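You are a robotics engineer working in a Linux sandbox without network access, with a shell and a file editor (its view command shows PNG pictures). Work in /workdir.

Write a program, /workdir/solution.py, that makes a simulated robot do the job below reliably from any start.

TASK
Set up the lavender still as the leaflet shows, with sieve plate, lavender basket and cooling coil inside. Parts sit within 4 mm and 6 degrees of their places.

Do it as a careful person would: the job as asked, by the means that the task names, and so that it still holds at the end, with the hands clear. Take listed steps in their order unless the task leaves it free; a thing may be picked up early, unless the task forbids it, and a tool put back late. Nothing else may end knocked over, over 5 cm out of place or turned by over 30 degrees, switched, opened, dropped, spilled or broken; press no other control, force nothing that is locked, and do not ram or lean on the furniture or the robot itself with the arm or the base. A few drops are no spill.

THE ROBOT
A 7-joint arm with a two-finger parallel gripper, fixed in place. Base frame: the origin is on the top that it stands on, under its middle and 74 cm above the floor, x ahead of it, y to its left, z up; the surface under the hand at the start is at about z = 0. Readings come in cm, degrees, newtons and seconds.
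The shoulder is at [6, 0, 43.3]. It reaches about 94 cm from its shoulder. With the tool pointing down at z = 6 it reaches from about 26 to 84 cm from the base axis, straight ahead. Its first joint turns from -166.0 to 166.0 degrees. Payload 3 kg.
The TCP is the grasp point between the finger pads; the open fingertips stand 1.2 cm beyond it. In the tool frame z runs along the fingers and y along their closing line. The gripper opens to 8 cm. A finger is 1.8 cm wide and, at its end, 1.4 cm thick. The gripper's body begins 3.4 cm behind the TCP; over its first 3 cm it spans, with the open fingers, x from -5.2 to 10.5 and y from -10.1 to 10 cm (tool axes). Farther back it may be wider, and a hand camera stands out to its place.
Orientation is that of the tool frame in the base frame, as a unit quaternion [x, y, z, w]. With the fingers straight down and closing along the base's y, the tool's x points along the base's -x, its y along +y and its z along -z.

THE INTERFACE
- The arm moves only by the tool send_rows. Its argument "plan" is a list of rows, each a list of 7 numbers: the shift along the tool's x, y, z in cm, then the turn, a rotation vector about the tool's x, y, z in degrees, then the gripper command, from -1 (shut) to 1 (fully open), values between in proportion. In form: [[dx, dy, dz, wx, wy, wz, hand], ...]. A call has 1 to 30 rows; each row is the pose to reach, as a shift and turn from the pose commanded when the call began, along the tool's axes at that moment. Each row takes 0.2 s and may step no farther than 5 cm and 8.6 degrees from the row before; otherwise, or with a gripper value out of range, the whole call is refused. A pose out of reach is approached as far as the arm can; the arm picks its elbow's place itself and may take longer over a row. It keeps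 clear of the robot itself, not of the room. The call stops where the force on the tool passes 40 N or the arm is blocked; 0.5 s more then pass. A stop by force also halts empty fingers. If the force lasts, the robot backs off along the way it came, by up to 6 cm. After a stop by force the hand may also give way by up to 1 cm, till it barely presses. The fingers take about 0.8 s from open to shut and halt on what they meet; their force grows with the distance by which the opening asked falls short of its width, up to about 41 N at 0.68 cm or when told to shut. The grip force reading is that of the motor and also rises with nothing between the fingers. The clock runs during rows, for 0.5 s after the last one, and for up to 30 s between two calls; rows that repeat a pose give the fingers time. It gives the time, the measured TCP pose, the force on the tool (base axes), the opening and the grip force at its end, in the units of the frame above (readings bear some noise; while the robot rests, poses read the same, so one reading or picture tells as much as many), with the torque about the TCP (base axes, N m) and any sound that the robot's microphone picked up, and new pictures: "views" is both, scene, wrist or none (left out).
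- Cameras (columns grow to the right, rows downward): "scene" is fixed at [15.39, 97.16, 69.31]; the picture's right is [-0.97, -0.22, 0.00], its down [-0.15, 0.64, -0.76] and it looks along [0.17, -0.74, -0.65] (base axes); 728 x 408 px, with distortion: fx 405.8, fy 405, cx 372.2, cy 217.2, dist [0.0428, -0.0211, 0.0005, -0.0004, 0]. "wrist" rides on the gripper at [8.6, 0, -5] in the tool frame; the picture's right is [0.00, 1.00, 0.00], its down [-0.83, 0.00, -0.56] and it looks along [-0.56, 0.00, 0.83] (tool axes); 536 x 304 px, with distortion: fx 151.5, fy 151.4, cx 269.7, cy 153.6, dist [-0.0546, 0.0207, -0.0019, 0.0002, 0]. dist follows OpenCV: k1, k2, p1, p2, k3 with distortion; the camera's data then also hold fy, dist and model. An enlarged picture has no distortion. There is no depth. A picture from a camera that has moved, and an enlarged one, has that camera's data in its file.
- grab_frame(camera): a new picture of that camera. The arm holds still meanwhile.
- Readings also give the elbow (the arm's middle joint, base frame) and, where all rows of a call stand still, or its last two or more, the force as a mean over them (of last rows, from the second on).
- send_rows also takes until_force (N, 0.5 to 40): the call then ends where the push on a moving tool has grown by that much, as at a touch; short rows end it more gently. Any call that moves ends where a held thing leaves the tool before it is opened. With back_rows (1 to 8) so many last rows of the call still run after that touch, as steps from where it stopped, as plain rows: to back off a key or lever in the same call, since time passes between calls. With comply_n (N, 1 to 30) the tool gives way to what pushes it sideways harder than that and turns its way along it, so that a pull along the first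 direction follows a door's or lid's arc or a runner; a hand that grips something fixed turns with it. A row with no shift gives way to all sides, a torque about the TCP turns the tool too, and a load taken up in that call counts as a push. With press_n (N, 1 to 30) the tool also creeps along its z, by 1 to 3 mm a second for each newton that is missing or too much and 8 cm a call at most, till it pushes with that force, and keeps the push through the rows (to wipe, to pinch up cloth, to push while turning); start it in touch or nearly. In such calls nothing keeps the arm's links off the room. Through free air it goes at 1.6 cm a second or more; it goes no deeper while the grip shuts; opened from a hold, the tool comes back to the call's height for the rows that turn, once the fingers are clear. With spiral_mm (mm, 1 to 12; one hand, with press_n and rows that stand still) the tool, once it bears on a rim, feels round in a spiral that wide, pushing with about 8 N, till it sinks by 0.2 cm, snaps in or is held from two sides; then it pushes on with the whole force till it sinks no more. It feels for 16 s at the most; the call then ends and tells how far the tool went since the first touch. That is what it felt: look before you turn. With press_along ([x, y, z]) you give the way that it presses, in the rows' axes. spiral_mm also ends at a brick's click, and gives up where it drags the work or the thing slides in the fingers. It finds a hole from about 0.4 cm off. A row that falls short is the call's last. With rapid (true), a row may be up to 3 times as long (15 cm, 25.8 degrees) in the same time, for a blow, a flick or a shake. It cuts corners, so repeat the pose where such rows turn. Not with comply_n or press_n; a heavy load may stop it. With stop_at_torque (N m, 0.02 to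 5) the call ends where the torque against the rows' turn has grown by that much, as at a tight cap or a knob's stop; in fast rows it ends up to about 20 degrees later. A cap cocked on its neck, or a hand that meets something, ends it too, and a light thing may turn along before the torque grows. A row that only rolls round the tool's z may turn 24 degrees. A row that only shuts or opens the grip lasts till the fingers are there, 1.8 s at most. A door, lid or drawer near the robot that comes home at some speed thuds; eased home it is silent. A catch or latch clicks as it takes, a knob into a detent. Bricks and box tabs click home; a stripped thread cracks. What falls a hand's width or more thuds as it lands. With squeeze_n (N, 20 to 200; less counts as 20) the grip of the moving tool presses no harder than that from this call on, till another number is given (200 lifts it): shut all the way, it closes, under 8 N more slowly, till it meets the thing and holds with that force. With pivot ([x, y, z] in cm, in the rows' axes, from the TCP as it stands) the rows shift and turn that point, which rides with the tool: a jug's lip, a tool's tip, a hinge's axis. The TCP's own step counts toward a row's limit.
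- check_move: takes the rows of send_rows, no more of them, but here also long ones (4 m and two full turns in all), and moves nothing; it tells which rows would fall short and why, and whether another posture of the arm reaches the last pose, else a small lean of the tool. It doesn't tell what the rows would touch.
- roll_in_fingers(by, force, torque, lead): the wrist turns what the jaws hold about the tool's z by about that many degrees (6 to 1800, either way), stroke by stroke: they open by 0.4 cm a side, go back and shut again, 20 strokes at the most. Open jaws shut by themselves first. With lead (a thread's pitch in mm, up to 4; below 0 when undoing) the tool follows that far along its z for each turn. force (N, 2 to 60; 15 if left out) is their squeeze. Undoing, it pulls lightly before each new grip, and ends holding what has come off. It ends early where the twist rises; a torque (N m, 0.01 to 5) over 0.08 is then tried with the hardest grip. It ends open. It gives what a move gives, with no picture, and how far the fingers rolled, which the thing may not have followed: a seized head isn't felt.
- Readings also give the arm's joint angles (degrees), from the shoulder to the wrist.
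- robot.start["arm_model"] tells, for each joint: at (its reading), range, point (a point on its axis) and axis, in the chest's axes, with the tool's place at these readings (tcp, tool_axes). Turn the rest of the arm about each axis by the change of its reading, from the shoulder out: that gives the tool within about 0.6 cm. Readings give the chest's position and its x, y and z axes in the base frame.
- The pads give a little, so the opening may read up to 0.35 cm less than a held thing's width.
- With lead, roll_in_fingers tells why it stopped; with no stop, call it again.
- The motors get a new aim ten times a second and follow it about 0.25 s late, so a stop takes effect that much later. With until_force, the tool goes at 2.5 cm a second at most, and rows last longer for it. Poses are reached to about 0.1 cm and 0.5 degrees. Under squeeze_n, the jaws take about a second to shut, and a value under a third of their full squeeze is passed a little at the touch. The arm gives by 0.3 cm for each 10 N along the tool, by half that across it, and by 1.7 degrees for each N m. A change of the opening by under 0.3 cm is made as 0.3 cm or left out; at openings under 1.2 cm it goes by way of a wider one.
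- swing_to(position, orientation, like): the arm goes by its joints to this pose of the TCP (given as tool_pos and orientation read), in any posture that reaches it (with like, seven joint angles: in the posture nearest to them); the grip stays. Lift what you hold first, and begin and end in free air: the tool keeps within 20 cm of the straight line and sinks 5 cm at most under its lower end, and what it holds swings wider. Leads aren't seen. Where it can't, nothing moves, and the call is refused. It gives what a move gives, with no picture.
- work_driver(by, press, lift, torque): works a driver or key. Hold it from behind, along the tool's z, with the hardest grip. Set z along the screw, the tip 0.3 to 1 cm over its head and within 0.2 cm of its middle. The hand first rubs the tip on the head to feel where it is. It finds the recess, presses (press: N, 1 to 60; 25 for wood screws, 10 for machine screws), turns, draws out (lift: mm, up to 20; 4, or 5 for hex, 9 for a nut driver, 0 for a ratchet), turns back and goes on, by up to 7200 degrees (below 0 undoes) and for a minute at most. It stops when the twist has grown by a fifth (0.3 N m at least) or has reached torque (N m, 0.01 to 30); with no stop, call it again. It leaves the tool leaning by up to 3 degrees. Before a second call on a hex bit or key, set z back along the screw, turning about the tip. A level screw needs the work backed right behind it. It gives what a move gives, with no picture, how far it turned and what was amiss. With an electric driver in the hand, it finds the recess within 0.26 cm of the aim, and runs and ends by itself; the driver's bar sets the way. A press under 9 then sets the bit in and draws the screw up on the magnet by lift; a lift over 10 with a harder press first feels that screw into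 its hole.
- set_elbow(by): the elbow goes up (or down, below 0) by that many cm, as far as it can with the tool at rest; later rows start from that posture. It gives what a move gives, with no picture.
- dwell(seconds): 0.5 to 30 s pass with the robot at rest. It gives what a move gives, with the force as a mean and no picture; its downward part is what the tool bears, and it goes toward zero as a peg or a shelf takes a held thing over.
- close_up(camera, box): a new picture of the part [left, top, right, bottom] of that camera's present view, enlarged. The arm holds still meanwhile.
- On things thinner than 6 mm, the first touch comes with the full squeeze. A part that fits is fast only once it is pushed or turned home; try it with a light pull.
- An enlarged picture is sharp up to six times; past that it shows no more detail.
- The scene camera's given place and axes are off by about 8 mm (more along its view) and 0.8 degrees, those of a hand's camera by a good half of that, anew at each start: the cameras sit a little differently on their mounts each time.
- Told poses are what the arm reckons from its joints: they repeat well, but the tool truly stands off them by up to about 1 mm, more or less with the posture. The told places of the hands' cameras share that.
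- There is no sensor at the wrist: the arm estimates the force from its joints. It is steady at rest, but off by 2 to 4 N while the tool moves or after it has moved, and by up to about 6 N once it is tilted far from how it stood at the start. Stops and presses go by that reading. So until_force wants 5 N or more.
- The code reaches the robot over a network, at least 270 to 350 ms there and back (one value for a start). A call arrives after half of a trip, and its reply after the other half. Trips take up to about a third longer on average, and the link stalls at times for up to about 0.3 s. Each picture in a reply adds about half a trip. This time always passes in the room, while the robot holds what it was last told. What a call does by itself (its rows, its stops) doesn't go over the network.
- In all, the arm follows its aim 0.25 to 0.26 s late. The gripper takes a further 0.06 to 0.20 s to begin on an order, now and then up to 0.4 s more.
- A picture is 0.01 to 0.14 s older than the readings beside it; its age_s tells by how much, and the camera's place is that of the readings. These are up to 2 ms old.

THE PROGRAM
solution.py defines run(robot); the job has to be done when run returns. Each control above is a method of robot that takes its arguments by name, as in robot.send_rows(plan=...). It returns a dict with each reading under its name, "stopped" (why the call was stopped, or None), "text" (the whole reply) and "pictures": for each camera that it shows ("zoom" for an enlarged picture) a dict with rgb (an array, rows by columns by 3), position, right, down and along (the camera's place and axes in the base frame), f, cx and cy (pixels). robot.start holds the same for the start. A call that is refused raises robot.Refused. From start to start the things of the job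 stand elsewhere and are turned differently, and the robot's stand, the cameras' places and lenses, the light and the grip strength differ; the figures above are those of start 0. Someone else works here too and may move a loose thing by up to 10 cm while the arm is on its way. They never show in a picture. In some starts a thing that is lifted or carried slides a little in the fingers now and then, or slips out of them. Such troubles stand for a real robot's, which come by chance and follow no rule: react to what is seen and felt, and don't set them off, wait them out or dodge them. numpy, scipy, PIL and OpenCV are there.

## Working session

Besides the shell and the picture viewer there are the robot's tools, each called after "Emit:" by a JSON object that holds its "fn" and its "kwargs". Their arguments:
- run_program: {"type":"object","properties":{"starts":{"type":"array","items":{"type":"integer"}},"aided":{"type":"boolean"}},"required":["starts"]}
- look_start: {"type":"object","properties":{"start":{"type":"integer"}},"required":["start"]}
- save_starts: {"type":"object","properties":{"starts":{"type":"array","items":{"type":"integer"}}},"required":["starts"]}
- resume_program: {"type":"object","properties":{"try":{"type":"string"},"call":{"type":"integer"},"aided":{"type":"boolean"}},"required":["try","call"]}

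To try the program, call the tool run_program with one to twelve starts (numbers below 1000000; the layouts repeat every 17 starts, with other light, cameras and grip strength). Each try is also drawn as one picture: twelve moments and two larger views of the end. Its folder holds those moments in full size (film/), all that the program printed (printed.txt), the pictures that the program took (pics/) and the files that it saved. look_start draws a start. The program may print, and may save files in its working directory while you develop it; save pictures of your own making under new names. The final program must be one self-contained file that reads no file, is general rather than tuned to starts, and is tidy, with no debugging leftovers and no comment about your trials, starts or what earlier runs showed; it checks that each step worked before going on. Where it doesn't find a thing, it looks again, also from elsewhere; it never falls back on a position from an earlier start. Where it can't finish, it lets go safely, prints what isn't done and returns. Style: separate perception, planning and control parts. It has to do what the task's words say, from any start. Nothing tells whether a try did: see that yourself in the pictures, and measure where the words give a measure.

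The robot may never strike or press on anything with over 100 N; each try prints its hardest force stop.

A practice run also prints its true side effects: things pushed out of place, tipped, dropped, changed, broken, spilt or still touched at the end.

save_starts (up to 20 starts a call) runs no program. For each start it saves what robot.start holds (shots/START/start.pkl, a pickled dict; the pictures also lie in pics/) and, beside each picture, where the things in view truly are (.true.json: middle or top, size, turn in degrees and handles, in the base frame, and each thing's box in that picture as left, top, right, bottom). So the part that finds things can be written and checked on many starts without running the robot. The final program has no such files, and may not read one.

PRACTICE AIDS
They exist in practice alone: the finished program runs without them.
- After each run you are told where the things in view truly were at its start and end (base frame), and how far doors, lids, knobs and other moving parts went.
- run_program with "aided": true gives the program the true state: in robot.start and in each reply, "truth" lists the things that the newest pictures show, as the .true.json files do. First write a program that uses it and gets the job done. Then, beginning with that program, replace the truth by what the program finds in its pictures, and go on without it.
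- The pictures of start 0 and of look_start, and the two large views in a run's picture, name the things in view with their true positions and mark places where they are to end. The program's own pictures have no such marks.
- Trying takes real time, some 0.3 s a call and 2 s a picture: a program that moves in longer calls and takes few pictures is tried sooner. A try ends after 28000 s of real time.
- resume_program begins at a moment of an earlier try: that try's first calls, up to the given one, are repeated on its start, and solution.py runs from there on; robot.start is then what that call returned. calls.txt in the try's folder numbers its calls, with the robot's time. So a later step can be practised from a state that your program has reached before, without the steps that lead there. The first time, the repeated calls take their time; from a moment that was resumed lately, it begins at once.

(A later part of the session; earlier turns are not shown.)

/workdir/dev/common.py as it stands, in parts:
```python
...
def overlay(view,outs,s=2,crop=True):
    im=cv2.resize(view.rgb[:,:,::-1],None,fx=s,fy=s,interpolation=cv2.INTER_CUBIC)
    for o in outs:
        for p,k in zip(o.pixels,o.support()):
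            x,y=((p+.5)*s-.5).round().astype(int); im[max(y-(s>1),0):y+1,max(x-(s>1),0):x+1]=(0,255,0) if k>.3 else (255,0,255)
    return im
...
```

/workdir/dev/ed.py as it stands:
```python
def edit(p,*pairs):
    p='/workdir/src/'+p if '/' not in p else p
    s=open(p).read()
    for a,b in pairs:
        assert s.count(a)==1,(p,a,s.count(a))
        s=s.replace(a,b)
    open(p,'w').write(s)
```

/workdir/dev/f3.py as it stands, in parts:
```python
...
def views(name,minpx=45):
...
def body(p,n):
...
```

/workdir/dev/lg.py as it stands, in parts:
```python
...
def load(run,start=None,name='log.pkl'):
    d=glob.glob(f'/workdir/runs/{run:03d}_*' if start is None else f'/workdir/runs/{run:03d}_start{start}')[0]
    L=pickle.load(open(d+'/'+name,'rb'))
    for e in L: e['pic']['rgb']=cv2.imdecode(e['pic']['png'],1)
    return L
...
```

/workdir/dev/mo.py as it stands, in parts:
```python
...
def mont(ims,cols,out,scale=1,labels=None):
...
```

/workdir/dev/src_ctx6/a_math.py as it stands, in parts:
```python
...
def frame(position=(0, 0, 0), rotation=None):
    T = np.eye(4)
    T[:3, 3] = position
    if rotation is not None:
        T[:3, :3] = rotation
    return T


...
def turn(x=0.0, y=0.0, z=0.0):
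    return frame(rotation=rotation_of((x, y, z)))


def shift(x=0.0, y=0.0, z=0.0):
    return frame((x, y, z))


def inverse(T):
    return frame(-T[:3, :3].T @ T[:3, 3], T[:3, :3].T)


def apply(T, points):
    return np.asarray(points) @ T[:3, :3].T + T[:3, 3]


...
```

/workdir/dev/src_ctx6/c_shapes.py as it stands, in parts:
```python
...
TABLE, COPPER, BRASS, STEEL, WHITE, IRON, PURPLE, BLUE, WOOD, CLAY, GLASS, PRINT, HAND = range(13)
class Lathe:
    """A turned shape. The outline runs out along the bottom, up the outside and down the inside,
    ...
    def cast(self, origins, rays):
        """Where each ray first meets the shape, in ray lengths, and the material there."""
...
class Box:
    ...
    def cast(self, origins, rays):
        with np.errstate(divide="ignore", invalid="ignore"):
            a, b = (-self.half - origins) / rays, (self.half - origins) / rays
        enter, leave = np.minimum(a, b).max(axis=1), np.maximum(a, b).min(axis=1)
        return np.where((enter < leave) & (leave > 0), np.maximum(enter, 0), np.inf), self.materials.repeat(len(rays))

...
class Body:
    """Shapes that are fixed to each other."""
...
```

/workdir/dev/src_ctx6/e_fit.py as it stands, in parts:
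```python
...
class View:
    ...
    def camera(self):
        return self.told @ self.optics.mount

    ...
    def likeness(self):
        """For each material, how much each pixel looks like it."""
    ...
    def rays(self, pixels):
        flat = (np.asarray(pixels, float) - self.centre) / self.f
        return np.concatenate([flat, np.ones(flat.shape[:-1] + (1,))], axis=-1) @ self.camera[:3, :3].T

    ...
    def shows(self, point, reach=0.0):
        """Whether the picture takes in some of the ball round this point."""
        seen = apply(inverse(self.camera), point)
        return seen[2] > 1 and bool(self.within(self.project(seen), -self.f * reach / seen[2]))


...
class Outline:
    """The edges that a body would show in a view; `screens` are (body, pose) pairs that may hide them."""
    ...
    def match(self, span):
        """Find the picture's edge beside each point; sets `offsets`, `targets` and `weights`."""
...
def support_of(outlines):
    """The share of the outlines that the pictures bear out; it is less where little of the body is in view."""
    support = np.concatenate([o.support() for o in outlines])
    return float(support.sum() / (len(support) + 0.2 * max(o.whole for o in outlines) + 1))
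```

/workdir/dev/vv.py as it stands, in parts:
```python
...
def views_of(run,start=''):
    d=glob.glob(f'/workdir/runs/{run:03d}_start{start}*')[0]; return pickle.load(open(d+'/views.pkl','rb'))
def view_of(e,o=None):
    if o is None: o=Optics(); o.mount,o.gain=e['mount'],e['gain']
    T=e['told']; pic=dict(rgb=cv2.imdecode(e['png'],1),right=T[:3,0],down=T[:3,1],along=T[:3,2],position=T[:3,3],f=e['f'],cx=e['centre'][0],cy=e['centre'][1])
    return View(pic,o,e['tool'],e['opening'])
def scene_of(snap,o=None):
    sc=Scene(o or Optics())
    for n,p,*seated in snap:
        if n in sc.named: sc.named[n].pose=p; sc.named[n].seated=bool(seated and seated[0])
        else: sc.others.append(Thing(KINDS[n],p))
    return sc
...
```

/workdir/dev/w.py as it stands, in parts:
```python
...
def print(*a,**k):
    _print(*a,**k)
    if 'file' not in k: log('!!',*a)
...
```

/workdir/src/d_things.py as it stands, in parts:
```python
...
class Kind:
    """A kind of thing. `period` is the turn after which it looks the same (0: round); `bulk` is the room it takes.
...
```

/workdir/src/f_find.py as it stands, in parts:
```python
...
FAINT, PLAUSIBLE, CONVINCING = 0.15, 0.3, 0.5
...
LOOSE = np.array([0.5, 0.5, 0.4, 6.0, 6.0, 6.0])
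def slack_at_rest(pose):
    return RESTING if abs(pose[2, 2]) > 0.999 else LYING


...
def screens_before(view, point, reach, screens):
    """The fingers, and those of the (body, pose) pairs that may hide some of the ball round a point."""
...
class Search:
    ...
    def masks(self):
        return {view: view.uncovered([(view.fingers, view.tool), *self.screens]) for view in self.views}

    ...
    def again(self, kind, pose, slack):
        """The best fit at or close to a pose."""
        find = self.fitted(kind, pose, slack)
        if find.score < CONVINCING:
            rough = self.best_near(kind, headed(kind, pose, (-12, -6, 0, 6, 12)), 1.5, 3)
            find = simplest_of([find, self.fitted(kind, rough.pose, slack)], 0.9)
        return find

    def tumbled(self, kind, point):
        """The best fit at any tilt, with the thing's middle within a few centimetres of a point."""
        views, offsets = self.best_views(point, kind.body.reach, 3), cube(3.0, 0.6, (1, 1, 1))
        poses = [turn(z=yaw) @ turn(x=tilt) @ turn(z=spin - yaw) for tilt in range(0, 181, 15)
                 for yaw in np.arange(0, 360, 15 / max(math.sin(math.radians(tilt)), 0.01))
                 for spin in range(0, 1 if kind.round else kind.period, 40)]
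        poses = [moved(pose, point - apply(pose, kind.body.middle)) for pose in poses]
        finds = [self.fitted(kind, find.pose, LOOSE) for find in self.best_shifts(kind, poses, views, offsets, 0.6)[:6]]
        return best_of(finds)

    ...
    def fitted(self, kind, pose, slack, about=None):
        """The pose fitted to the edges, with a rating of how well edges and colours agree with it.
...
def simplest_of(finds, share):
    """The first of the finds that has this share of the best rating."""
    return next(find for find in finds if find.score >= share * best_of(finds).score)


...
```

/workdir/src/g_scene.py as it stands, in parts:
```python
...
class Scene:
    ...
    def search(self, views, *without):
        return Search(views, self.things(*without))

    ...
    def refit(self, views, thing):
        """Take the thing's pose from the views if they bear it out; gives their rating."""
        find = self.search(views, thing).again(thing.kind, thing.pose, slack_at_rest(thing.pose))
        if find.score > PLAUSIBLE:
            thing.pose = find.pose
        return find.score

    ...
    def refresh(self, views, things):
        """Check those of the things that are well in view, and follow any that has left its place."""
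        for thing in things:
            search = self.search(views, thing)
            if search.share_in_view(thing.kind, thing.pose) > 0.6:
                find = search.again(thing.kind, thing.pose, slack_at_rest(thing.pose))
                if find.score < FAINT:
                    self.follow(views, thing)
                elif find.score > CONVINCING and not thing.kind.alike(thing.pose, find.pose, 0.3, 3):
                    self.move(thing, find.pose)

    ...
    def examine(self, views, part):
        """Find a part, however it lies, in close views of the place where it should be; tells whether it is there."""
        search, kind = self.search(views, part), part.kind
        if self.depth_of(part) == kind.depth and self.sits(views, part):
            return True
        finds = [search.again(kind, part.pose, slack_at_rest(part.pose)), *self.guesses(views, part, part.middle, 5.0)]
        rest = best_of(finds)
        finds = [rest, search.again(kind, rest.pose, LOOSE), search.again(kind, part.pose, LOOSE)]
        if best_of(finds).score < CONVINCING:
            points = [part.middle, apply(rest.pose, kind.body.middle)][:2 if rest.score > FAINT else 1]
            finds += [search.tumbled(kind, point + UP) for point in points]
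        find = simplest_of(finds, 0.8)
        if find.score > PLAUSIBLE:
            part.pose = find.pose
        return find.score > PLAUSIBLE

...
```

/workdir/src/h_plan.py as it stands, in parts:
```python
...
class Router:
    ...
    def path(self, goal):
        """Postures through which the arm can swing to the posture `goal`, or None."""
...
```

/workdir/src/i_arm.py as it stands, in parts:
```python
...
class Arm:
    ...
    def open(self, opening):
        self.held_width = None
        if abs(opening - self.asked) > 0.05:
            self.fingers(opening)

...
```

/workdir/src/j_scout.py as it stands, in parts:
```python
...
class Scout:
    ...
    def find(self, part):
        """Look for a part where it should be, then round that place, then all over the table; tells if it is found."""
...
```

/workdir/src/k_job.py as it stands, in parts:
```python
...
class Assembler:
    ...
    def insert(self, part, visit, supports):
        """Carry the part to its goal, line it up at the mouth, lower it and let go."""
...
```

```bash
cd /workdir/dev && OMP_NUM_THREADS=1 python3 - <<'E'
from vv import *
V={e['n']:e for e in views_of(24,2)}
def flipped(kind,pose): return pose@shift(z=10.8)@turn(x=180)
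ims=[]
for n in (412,431,445,494):
    e=V[n]; sc=scene_of(V[417 if n<417 else n]['after']); part=sc.named['tall cooler']; v=view_of(e)
    S=sc.search([v],part); k=part.kind
    for p in (part.pose,flipped(k,part.pose)):
        f=S.fitted(k,p,LOOSE); o=Outline(v,v.camera,k.body,f.pose,screens_before(v,part.middle,k.body.reach,S.screens)).match(2)
        print(n,round(f.score,2),round(support_of([o]),2),f.pose[:3,3]-p[:3,3]); ims.append(overlay(v,[o],2))
mont(ims,2,'/workdir/v/a.png',0.8,list(range(8)))
E
cat ../src/e_fit.py
```

```text
412 0.51 0.59 [-0.   -0.02  0.  ]
412 0.58 0.67 [0.04 0.09 0.19]
431 0.64 0.72 [-0.01  0.   -0.  ]
431 0.5 0.59 [-0.07  0.01  0.41]
445 0.48 0.51 [ 0.04 -0.03 -0.01]
445 0.48 0.56 [0.3  0.02 0.21]
494 0.0 0.0 [0. 0. 0.]
494 0.0 0.0 [0. 0. 0.]
# ======================================================================
# Perception: fitting shapes to the edges in pictures
# ======================================================================

EDGE_CONTRAST = 22.0
EDGE_DIRECTIONS = 8
TABLE_GREY = 175.0

# The ranges of hue, saturation and brightness in which the materials show, once the table is a neutral grey.
ANY_HUE = (-99, 999)
COLOURS = {
    TABLE: (ANY_HUE, (-1, 0.12), (0.35, 0.9)), COPPER: ((-8, 30), (0.35, 2), (0.08, 2)),
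    BRASS: ((24, 55), (0.22, 2), (0.2, 2)), STEEL: (ANY_HUE, (-1, 0.16), (0.3, 2)),
    WHITE: (ANY_HUE, (-1, 0.12), (0.4, 2)), IRON: (ANY_HUE, (-1, 0.4), (-1, 0.46)),
    PURPLE: ((243, 280), (0.12, 2), (0.15, 2)), BLUE: ((212, 236), (0.35, 2), (0.15, 2)),
    WOOD: ((28, 45), (0.15, 0.6), (0.5, 2)), CLAY: ((12, 23), (0.4, 0.68), (0.2, 2)),
    GLASS: ((8, 27), (0.35, 2), (0.12, 0.6)), PRINT: (ANY_HUE, (-1, 0.1), (0.72, 2)),
}


class View:
    """An undistorted picture. `optics` holds the colour balance and the error of the camera's mount."""

    def __init__(self, picture, optics, tool, opening):
        self.rgb, self.optics = np.asarray(picture["rgb"]), optics
        u, _, v = np.linalg.svd(np.array([picture["right"], picture["down"], picture["along"]], float).T)
        self.told = frame(picture["position"], u @ v)
        self.f, self.centre = float(picture["f"]), np.array([picture["cx"], picture["cy"]], float)
        self.size = np.array(self.rgb.shape[1::-1])
        self.tool, self.fingers = tool, fingers_at(round(opening, 1))
        self._layers = {}

    @property
    def camera(self):
        return self.told @ self.optics.mount

    def image(self):
        return cv2.GaussianBlur((self.rgb * self.optics.gain).astype(np.float32), (0, 0), 0.8)

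    def tensor(self):
        """How strongly the colour changes along x and y: the sums xx, xy and yy."""
        dx, dy = (cv2.Sobel(self.image, cv2.CV_32F, *order) / 4 for order in ((1, 0), (0, 1)))
        scale = (0.5 + self.image.mean(axis=2) / 255) ** 2
        return [np.sum(a * b, axis=2) / scale for a, b in ((dx, dx), (dx, dy), (dy, dy))]

    def likeness(self):
        """For each material, how much each pixel looks like it."""
        hue, saturation, brightness = cv2.split(cv2.cvtColor(self.image / 255, cv2.COLOR_RGB2HSV))
        channels = (((hue + 40) % 360 - 40, 5), (saturation, 0.07), (brightness, 0.1))
        layers = np.ones((len(COLOURS),) + hue.shape, np.float32)
        for material, ranges in COLOURS.items():
            for (channel, soft), (low, high) in zip(channels, ranges):
                layers[material] *= np.clip(1 + np.minimum(channel - low, high - channel) / soft, 0, 1)
        busy = (self.tensor[0] + self.tensor[2] > EDGE_CONTRAST ** 2).astype(np.float32)
        layers[PRINT] = np.prod([np.minimum(3 * cv2.blur(x, (31, 31)), 1) for x in (layers[PRINT], busy)], axis=0)
        return (layers * 255).astype(np.uint8)

    def layers(self, slack):
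        """The likenesses, followed by maps of the edges that lie within `slack` pixels, one for each direction."""
        if slack not in self._layers:
            xx, xy, yy = self.tensor
            across = [np.sqrt(np.abs(xx * c * c + 2 * xy * c * s + yy * s * s))
                      for c, s, _ in map(level, np.arange(EDGE_DIRECTIONS) * 180 / EDGE_DIRECTIONS)]
            disc = cv2.getStructuringElement(cv2.MORPH_ELLIPSE, (2 * slack + 1,) * 2)
            excess = [np.maximum(g - across[k - EDGE_DIRECTIONS // 2], 0) for k, g in enumerate(across)]
            edges = [cv2.dilate((255 * g / (g + EDGE_CONTRAST)).astype(np.uint8), disc) for g in excess]
            self._layers[slack] = np.concatenate([self.likeness, edges])
        return self._layers[slack]

    def uncovered(self, screens):
        """A mask of the pixels, within the border, that the (body, pose) pairs cover with boards at most."""
        mask = np.zeros(self.rgb.shape[:2], np.uint8)
        mask[1:-1, 1:-1] = 1
        for body, pose in screens:
            for shape in body.shapes:
                seen = apply(inverse(self.camera) @ pose @ shape.at, shape.corners)
                if seen[:, 2].min() > 0.5 and WOOD not in shape.materials:
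                    cv2.fillConvexPoly(mask, cv2.convexHull(self.project(seen).round().astype(np.int32)), 0)
        return mask

    def project(self, seen):
        """Pixels of points that are given in the camera's frame."""
        return self.f * seen[..., :2] / np.maximum(seen[..., 2:], 0.1) + self.centre

    def pixels(self, points):
        return self.project(apply(inverse(self.camera), points))

    def scale_at(self, point):
        """Pixels to a centimetre."""
        return self.f / np.linalg.norm(self.camera[:3, 3] - point)

    def within(self, pixels, border=0):
        return np.all((pixels >= border) & (pixels <= self.size - 1 - border), axis=-1)

    def rays(self, pixels):
        flat = (np.asarray(pixels, float) - self.centre) / self.f
        return np.concatenate([flat, np.ones(flat.shape[:-1] + (1,))], axis=-1) @ self.camera[:3, :3].T

    def sample(self, pixels):
        """Interpolated colours at a two-dimensional array of pixels."""
        return cv2.remap(self.image, pixels.astype(np.float32), None, cv2.INTER_LINEAR, borderMode=cv2.BORDER_REPLICATE)

    def shows(self, point, reach=0.0):
        """Whether the picture takes in some of the ball round this point."""
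        seen = apply(inverse(self.camera), point)
        return seen[2] > 1 and bool(self.within(self.project(seen), -self.f * reach / seen[2]))


def unhidden(points, lens, screens):
    """Which of the points none of the (body, pose) pairs hides from the lens."""
    clear = np.ones(len(points), bool)
    for body, pose in screens:
        own, eye = apply(inverse(pose), points[clear]), apply(inverse(pose), lens)
        clear[clear] = body.cast(own + 0.03 * unit(eye - own), eye - own)[0] > 1
    return clear


class Outline:
    """The edges that a body would show in a view; `screens` are (body, pose) pairs that may hide them."""

    def __init__(self, view, camera, body, pose, screens=(), spacing=4.0):
        self.view = view
        eye = apply(inverse(pose), camera[:3, 3])
        step = spacing * max(np.linalg.norm(eye - body.middle) - body.reach / 3, 3.0) / view.f
        points, tangents = body.edges(eye, step)
        relative = inverse(camera) @ pose
        seen = apply(relative, points)
        keep = np.flatnonzero((seen[:, 2] > 1) & view.within(view.project(seen), 3))
        keep = keep[unhidden(apply(pose, points[keep]), camera[:3, 3], screens)]
        self.points, self.whole = points[keep], len(points)
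        self.pixels = view.project(seen[keep])
        along = view.project(apply(relative, self.points + 0.01 * tangents[keep])) - self.pixels
        self.normals = unit(along)[:, ::-1] * [1, -1]

    def profiles(self, span):
        """The strength of the picture's edges across the outline, from -span to span pixels."""
        across = np.arange(-span - 1, span + 2)[None, :, None] * self.normals[:, None]
        along = self.normals[:, None, ::-1] * [1.5, -1.5]
        strip = sum(self.view.sample(self.pixels[:, None] + across + k * along) for k in (-1, 0, 1)) / 3
        change = np.linalg.norm(strip[:, 2:] - strip[:, :-2], axis=2)
        return change / (0.5 + strip[:, 1:-1].mean(axis=2) / 255)

    def match(self, span):
        """Find the picture's edge beside each point; sets `offsets`, `targets` and `weights`."""
        self.offsets, self.weights = np.zeros(len(self.points)), np.zeros(len(self.points))
        if len(self.points):
            strength = self.profiles(span + 1)
            left, mid, right = strength[:, :-2], strength[:, 1:-1], strength[:, 2:]
            steps = np.arange(-span, span + 1)
            merit = np.where((mid >= left) & (mid > right), mid / (mid + EDGE_CONTRAST), 0)
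            best = np.arange(len(mid)), np.argmax(merit * np.exp(-(steps / (1.2 * span)) ** 2), axis=1)
            curve = np.minimum(left[best] - 2 * mid[best] + right[best], -1e-6)
            self.offsets = steps[best[1]] + np.clip(0.5 * (left[best] - right[best]) / curve, -0.5, 0.5)
            self.weights = np.clip(2 * merit[best] - 0.3, 0, 1)
        self.targets = self.pixels + self.offsets[:, None] * self.normals
        return self

    def misses(self, relative):
        """How far the points lie from their edges if the body stands at `relative` to the camera."""
        return np.sum((self.view.project(apply(relative, self.points)) - self.targets) * self.normals, axis=1)

    def support(self, tolerance=1.3):
        """For each point, how well an edge of the picture bears it out."""
        return np.minimum(self.weights * 2, 1) * (np.abs(self.offsets) < tolerance)


def fit_edges(sightings, slack, spans=(10, 6, 4, 3, 2), spacing=4.0):
    """Adjust parameters, which start at zero, until outlines lie on their pictures' edges.

    `sightings(parameters)` lists (view, camera pose, body, body pose, screens); `slack` tells how far
    each parameter is expected to be off. Gives the parameters and the last outlines."""
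    slack = np.asarray(slack, float)
    values = np.zeros(len(slack))

    def outlines_at(span):
        return [Outline(*sighting, spacing=spacing).match(span) for sighting in sightings(values)]

    for span in spans:
        outlines = outlines_at(span)

        def misses(trial):
            return np.concatenate([o.misses(inverse(s[1]) @ s[3]) for o, s in zip(outlines, sightings(trial))])

        miss = misses(values)
        slopes = np.stack([(misses(values + step) - miss) / 1e-3 for step in np.eye(len(slack)) * 1e-3], axis=1)
        trust = np.concatenate([o.weights for o in outlines]) / 4
        change = np.zeros(len(slack))
        for scale in np.geomspace(span, max(span / 5, 0.5), 6):
            weights = trust / (1 + ((miss + slopes @ change) / scale) ** 2) ** 2
            normal = slopes.T @ (slopes * weights[:, None]) + np.diag(slack ** -2)
            change = -np.linalg.solve(normal, slopes.T @ (weights * miss) + values / slack ** 2)
        values = values + change
    return values, outlines_at(2)


def nudged(pose, values, about=(0, 0, 0)):
    """The pose shifted and turned, along the outer axes, about one of its own points."""
    pivot = apply(pose, about)
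    return frame(pivot + values[:3], rotation_of(values[3:6])) @ frame(-pivot) @ pose


def support_of(outlines):
    """The share of the outlines that the pictures bear out; it is less where little of the body is in view."""
    support = np.concatenate([o.support() for o in outlines])
    return float(support.sum() / (len(support) + 0.2 * max(o.whole for o in outlines) + 1))
```

View /workdir/v/a.png

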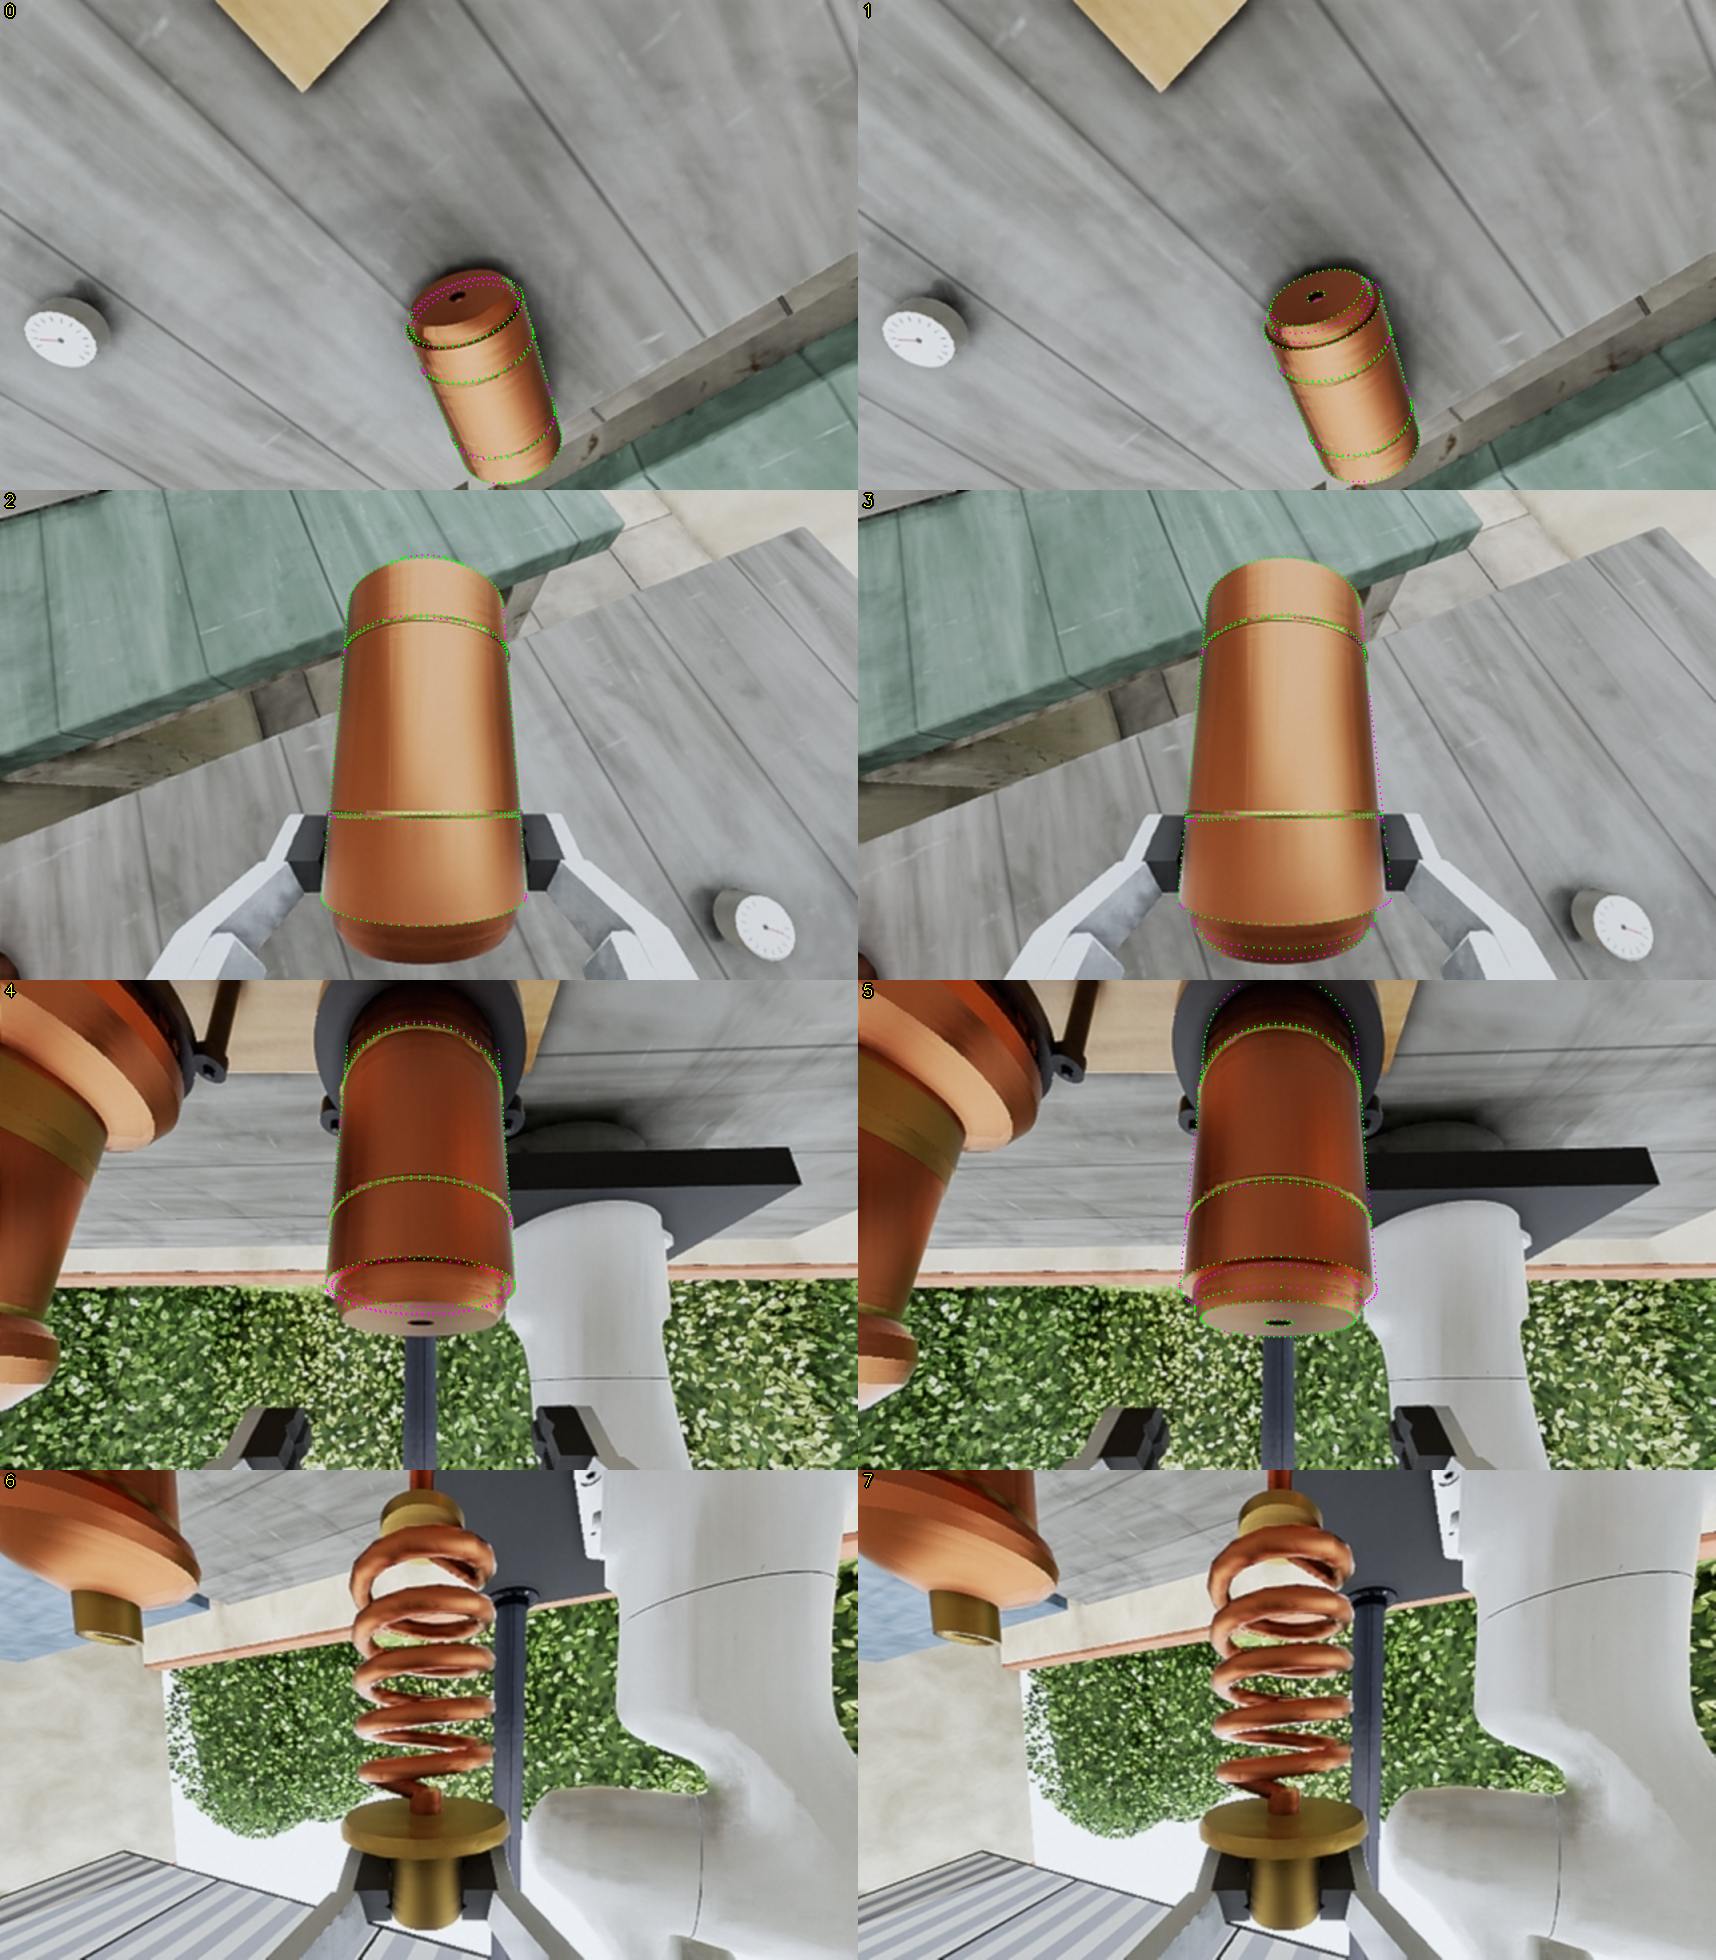

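```bash
cd /workdir/dev && python3 - <<'E'
from ed import edit
edit('f_find.py',('''    def tumbled(self, kind, point):''','''    def either_end(self, find):
        """The find, or the same thing end for end if that fills its outline with the right colours clearly better."""
        kind, middle = find.kind, frame(find.kind.body.middle)
        if 180 not in kind.rests:
            return find
        rival = self.again(kind, find.pose @ middle @ turn(x=180) @ inverse(middle), slack_at_rest(find.pose))
        own, other = self.filling(find), self.filling(rival)
        return rival if rival.score > 0.7 * find.score and other.sum() > own.sum() + 0.02 * len(own) else find

    def filling(self, find):
        """For pixels within a find's outline, how well their colours agree with it, from -1 to 1."""
        back, agreement = inverse(find.pose), [np.zeros(0)]
        for view in self.views:
            if view.shows(apply(find.pose, find.kind.body.middle), find.kind.body.reach):
                pixels = np.argwhere(self.masks[view][::2, ::2])[:, ::-1] * 2
                reach, materials = find.kind.body.cast(apply(back, view.camera[:3, 3]), view.rays(pixels) @ back[:3, :3].T)
                column, row = pixels[np.isfinite(reach)].T
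                agreement.append(view.likeness[materials[np.isfinite(reach)], row, column] / 127.5 - 1)
        return np.concatenate(agreement)

    def tumbled(self, kind, point):'''))
E
cat > fl.py <<'E'
from vv import *
for d in sorted(glob.glob('/workdir/runs/02[%s]_*/views.pkl'%sys.argv[1])):
    V=pickle.load(open(d,'rb')); out={}
    for e in V:
        for n,p,r in e.get('refit',[]):
            if n in ('tall cooler','short column','funnel','blue flask','boiler','thermometer') and e['n']>45:
                sc=scene_of(e['before']); part=sc.named[n]; k=part.kind; S=sc.search([view_of(e)],part)
                t=time.time(); f=S.again(k,p,slack_at_rest(p)); m=frame(k.body.middle)
                rv=S.again(k,f.pose@m@turn(x=180)@inverse(m),slack_at_rest(p)); a,b=S.filling(f),S.filling(rv)
                out.setdefault(n.split()[-1][:4],[]).append('%s%.2f/%.0f'%('L' if abs(p[2,2])<.9 else '',rv.score/max(f.score,.01),100*(b.sum()-a.sum())/max(len(a),1)))
    print(d.split('/')[-2],'; '.join(k+' '+' '.join(v) for k,v in out.items()),'%.1fs'%(time.time()-t),flush=True)
E
(OMP_NUM_THREADS=1 timeout 500 python3 fl.py 12 > /tmp/a.txt 2>&1 & OMP_NUM_THREADS=1 timeout 500 python3 fl.py 34 > /tmp/b.txt 2>&1; wait); cat /tmp/a.txt /tmp/b.txt
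```

```text
021_start0 boil 0.40/-46 0.28/-46 0.21/-40 0.26/-215 0.18/-304 0.15/-270 0.28/-168 0.34/-210 0.35/-216 0.33/-219; colu 0.36/-113 0.36/-106 0.20/-110 0.18/-128 0.31/-61 0.34/-67 0.30/-63 0.30/-105 0.27/-117 0.45/0 0.74/6579 0.79/0; flas 0.38/-29 0.27/-41 0.39/-119 0.24/-290 0.32/-375; funn 0.50/-21 0.45/-27; cool 0.64/-12 0.64/-9 3.73/-8 4.79/-1013 0.00/0 9.00/-499 0.00/0 2.21/-55 3.93/-165 0.00/0 1.00/0 0.88/0 0.91/0 1.18/63 0.54/37; ther 0.61/-32 0.90/-12 0.1s
021_start10 boil 0.40/-77; colu 0.69/-41 0.1s
021_start4 colu 0.30/-105 0.47/-95 0.35/-66 0.20/-114 0.34/-120 0.41/-43 0.30/-53 0.29/-120 0.25/-131 0.28/-120 0.31/-146 0.34/-85; boil 0.23/-42 0.22/-45 0.34/-121 0.30/-144 0.23/-110 0.30/-145 0.37/-196 0.31/-171; cool 0.62/-5 0.60/-9 0.61/-11 0.78/-34 0.85/-31 1.00/-16 0.52/-7; flas 0.28/-28 0.22/-39 0.25/-517 0.30/-252 0.27/-236; ther 0.97/18 0.64/-29 0.50/15 0.54/-3; funn 0.39/-17 0.49/-23 0.1s
021_start7 boil 0.41/-49 0.26/-61 0.31/-54 0.23/-41 0.17/-63 0.25/-61 0.18/-98 0.16/-118 0.15/-110 0.26/-171 0.25/-163 0.27/-136; colu 0.46/-97 0.49/-92 0.28/-100 0.18/-115 0.32/-99 0.31/-71 0.28/-84 0.45/-11 0.28/-34 0.32/-100 0.22/-122 0.40/-97; flas 0.37/-26 0.24/-33 0.26/-366 0.36/-261 0.32/-247; funn 0.40/-16 0.40/-26; cool 0.54/-5 0.50/-8; ther 0.00/0 0.0s
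022_start1 boil 0.29/-42 0.23/-40; colu 0.21/-125 0.22/-127; flas 0.37/-22 0.23/-33; funn L1.27/-5 L1.20/-0 0.42/-16 0.43/-24; cool 0.68/-1 0.64/0; ther 0.47/-9 0.51/-11 0.48/-19 0.1s
022_start2 boil 0.23/-44 0.24/-42; colu 0.37/-73 0.25/-112; flas 0.20/-42 0.28/-46 0.45/-25 0.28/-41; funn L0.33/-51 L0.37/-8 0.1s
022_start5 boil 0.25/-40 0.23/-40; colu 0.31/-78 0.22/-127; flas 0.27/-23 0.27/-17; funn 0.45/-21 0.42/-24; cool 0.53/-7 0.50/-5; ther 0.80/-2 0.44/-11 0.1s
022_start6 boil 0.23/-54 0.24/-61; colu 0.15/-108 0.21/-117 0.2s
Traceback (most recent call last):
  File "/workdir/dev/fl.py", line 11, in <module>
    print(d.split('/')[-2],'; '.join(k+' '+' '.join(v) for k,v in out.items()),'%.1fs'%(time.time()-t),flush=True)
                                                                                                    ^
NameError: name 't' is not defined
```

```bash
cd /workdir/dev && python3 - <<'E'
from ed import edit
edit('f_find.py',('''        return rival if rival.score > 0.7 * find.score and other.sum() > own.sum() + 0.02 * len(own) else find
''','''        return rival if rival.score + 5 * (other.sum() - own.sum()) / (len(own) + 1) > find.score else find
'''),('''        """The find, or the same thing end for end if that fills its outline with the right colours clearly better."""''',
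'''        """The find or the same thing end for end, going by the edges and by how the colours fill the outlines."""'''),
('''how well their colours agree with it, from -1 to 1."""''','''how much more they look like it than like the table."""'''),
('''                agreement.append(view.likeness[materials[np.isfinite(reach)], row, column] / 127.5 - 1)''',
'''                likeness = view.likeness[:, row, column] / 255
                agreement.append(likeness[materials[np.isfinite(reach)], np.arange(len(row))] - likeness[TABLE])'''))
E
cat > fl.py <<'E'
from vv import *
for d in sorted(glob.glob('/workdir/runs/02[%s]_*/views.pkl'%sys.argv[1])):
    V=pickle.load(open(d,'rb')); out={}
    for e in V:
        for n,p,r in e.get('refit',[]):
            if n in ('tall cooler','short column','funnel','blue flask','boiler','thermometer') and e['n']>45 and r>.3:
                sc=scene_of(e['before']); part=sc.named[n]; k=part.kind; S=sc.search([view_of(e)],part)
                f=S.again(k,p,slack_at_rest(p)); m=frame(k.body.middle)
                rv=S.again(k,f.pose@m@turn(x=180)@inverse(m),slack_at_rest(p)); a,b=S.filling(f),S.filling(rv)
                x=rv.score-f.score; y=5*(b.sum()-a.sum())/(len(a)+1)
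                if x+y>-.4: out.setdefault(n.split()[-1][:4],[]).append('%s%d:%.2f%+.2f'%('L' if abs(p[2,2])<.9 else '',e['n'],x,y))
    print(d.split('/')[-2],'; '.join(k+' '+' '.join(v) for k,v in out.items()),flush=True)
E
(OMP_NUM_THREADS=1 timeout 500 python3 fl.py 23 > /tmp/a.txt 2>&1 & OMP_NUM_THREADS=1 timeout 500 python3 fl.py 4 > /tmp/b.txt 2>&1; wait); cat /tmp/a.txt /tmp/b.txt
```

```text
022_start1 cool 399:-0.15-0.20 402:-0.18-0.18
022_start2 
022_start5 funn 292:-0.36-0.03; ther 439:-0.10-0.01 442:-0.28-0.01
022_start6 
023_start12 
023_start2 
023_start3 
023_start6 
024_start11 
024_start12 
024_start2 cool L422:-0.01+0.46 L425:-0.06+0.16
024_start6 ther 628:-0.44+0.26 632:-0.30+0.55
```

```bash
cd /workdir/dev && python3 - <<'E'
from ed import edit
edit('f_find.py',('''        return rival if rival.score + 5 * (other.sum() - own.sum()) / (len(own) + 1) > find.score else find
''','''        bonus = 5 * (other.sum() - own.sum()) / (len(own) + 1)
        return rival if rival.score + min(bonus, rival.score / 3) > find.score else find
'''))
edit('g_scene.py',('''        find = self.search(views, thing).again(thing.kind, thing.pose, slack_at_rest(thing.pose))
        if find.score > PLAUSIBLE:
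            thing.pose = find.pose
        return find.score''','''        search = self.search(views, thing)
        find = search.either_end(search.again(thing.kind, thing.pose, slack_at_rest(thing.pose)))
        if find.score > PLAUSIBLE:
            thing.pose = find.pose
        return find.score'''),('''        find = simplest_of(finds, 0.8)
        if find.score > PLAUSIBLE:''','''        find = search.either_end(simplest_of(finds, 0.8))
        if find.score > PLAUSIBLE:'''))
E
cat > /tmp/q.py <<'E'
import sys; sys.path.insert(0,'/workdir/dev')
from vv import *
V={e['n']:e for e in views_of(24,2)}
cases=[]
for ns in ([412,414,417],[422],[431],[435],[441],[445]):
    sc=scene_of(V[ns[-1]]['after']); part=sc.named['tall cooler']; cases.append((sc.search([view_of(V[n]) for n in ns],part),part.pose@shift(z=10.9)@turn(x=180)))
for n in (399,402,407):
    sc=scene_of(V[n]['before']); part=sc.named['tall cooler']; cases.append((sc.search([view_of(V[n])],part),part.pose))
for st,r,ch,b1,b2 in [(.8,2.45,.2,2.7,7.86),(.9,2.45,.2,2.7,7.86),(1,2.45,.2,2.7,7.86),(.9,2.55,.3,2.7,7.86),(1,2.55,.3,2.7,7.86),(1,2.55,.3,2.9,7.9),(.9,2.55,.3,2.85,7.9),(.9,2.55,.3,2.95,7.95),(1,2.55,.3,2.95,7.95),(.9,2.6,.35,2.95,7.95)]:
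    k=Kind('c',Body(Lathe(COPPER,(0.42,0),(r-ch,0),(r,ch),(r,st),(2.9,st),BRASS,(2.9,b1),COPPER,(2.9,b1+.1),BRASS,(2.9,b2),COPPER,(2.9,b2+.1),(2.9,10),(2.73,10),(2.6,9.76),(2.6,1.2),(1.38,1.2),(0.42,0.6))),on='x')
    s=[S.fitted(k,S.fitted(k,p,LOOSE).pose,LOOSE).score for S,p in cases]; print(st,r,ch,b1,b2,np.round(s,2),round(np.mean(s),3))
E
OMP_NUM_THREADS=1 python3 /tmp/q.py; sed -n '/^class Lathe/,/^class Box/p' ../src/c_shapes.py | head -40
```

```text
0.8 2.45 0.2 2.7 7.86 [0.58 0.47 0.49 0.6  0.49 0.48 0.6  0.52 0.51] 0.527
0.9 2.45 0.2 2.7 7.86 [0.59 0.42 0.44 0.55 0.47 0.47 0.6  0.53 0.51] 0.508
1 2.45 0.2 2.7 7.86 [0.54 0.45 0.48 0.58 0.48 0.47 0.6  0.52 0.51] 0.515
0.9 2.55 0.3 2.7 7.86 [0.59 0.44 0.45 0.49 0.45 0.47 0.6  0.53 0.51] 0.504
1 2.55 0.3 2.7 7.86 [0.54 0.46 0.47 0.58 0.48 0.45 0.6  0.52 0.51] 0.513
1 2.55 0.3 2.9 7.9 [0.64 0.45 0.55 0.56 0.57 0.51 0.59 0.52 0.52] 0.547
0.9 2.55 0.3 2.85 7.9 [0.66 0.5  0.55 0.6  0.6  0.54 0.59 0.52 0.52] 0.564
0.9 2.55 0.3 2.95 7.95 [0.66 0.58 0.62 0.61 0.64 0.59 0.6  0.52 0.53] 0.592
1 2.55 0.3 2.95 7.95 [0.62 0.51 0.56 0.61 0.57 0.53 0.6  0.52 0.52] 0.561
0.9 2.6 0.35 2.95 7.95 [0.66 0.58 0.63 0.61 0.64 0.58 0.6  0.52 0.53] 0.594
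class Lathe:
    """A turned shape. The outline runs out along the bottom, up the outside and down the inside,
    as (radius, height) pairs; a material among them holds from the next pair on."""

    def __init__(self, *outline, at=None, rims=True):
        corners, materials, material = [], [], None
        for item in outline:
            if isinstance(item, tuple):
                corners.append(item)
                materials.append(material)
            else:
                material = item
        self.at = np.eye(4) if at is None else at
        self.rims = rims
        self.start = np.array(corners, float)
        self.step = np.roll(self.start, -1, axis=0) - self.start
        self.materials = np.array(materials)
        real = self.start[:, 0] + np.abs(self.step[:, 0]) > 0
        self.start, self.step, self.materials = self.start[real], self.step[real], self.materials[real]
        self.length = np.linalg.norm(self.step, axis=1)
        self.normal = self.step[:, ::-1] * [1, -1] / self.length[:, None]
        radii, heights = np.array(corners, float).T
        self.middle = apply(self.at, [0, 0, (heights.min() + heights.max()) / 2])
        self.reach = math.hypot(radii.max(), np.ptp(heights) / 2)
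        self.corners = np.concatenate([np.outer(radii, level(a)) + np.outer(heights, UP) for a in range(0, 360, 15)])

    def edges(self, eye, spacing):
        """Points on the rims and the outline as seen from `eye`, their tangents, and directions off the surface."""
        out, bearing = math.hypot(eye[0], eye[1]), math.atan2(eye[1], eye[0])
        rows = []
        for k, ((r, z), normal) in enumerate(zip(self.start, self.normal)):
            if self.rims and r > 0:
                a = np.linspace(0, 2 * np.pi, max(8, int(2 * np.pi * r / spacing)), endpoint=False)
                sight = np.stack([out * np.cos(a - bearing) - r, np.full(len(a), eye[2] - z)], axis=1)
                before = self.normal[k - 1]
                faces, faced = sight @ normal > 0, sight @ before > 0
                marked = normal @ before < 0.88 or self.materials[k] != self.materials[k - 1]
                convex = self.step[k] @ before < 0
                a = a[(faces & faced & marked) | ((faces != faced) & convex)]
                rows.append(self._ring(a, (r, z), None, unit(normal + before)))
```

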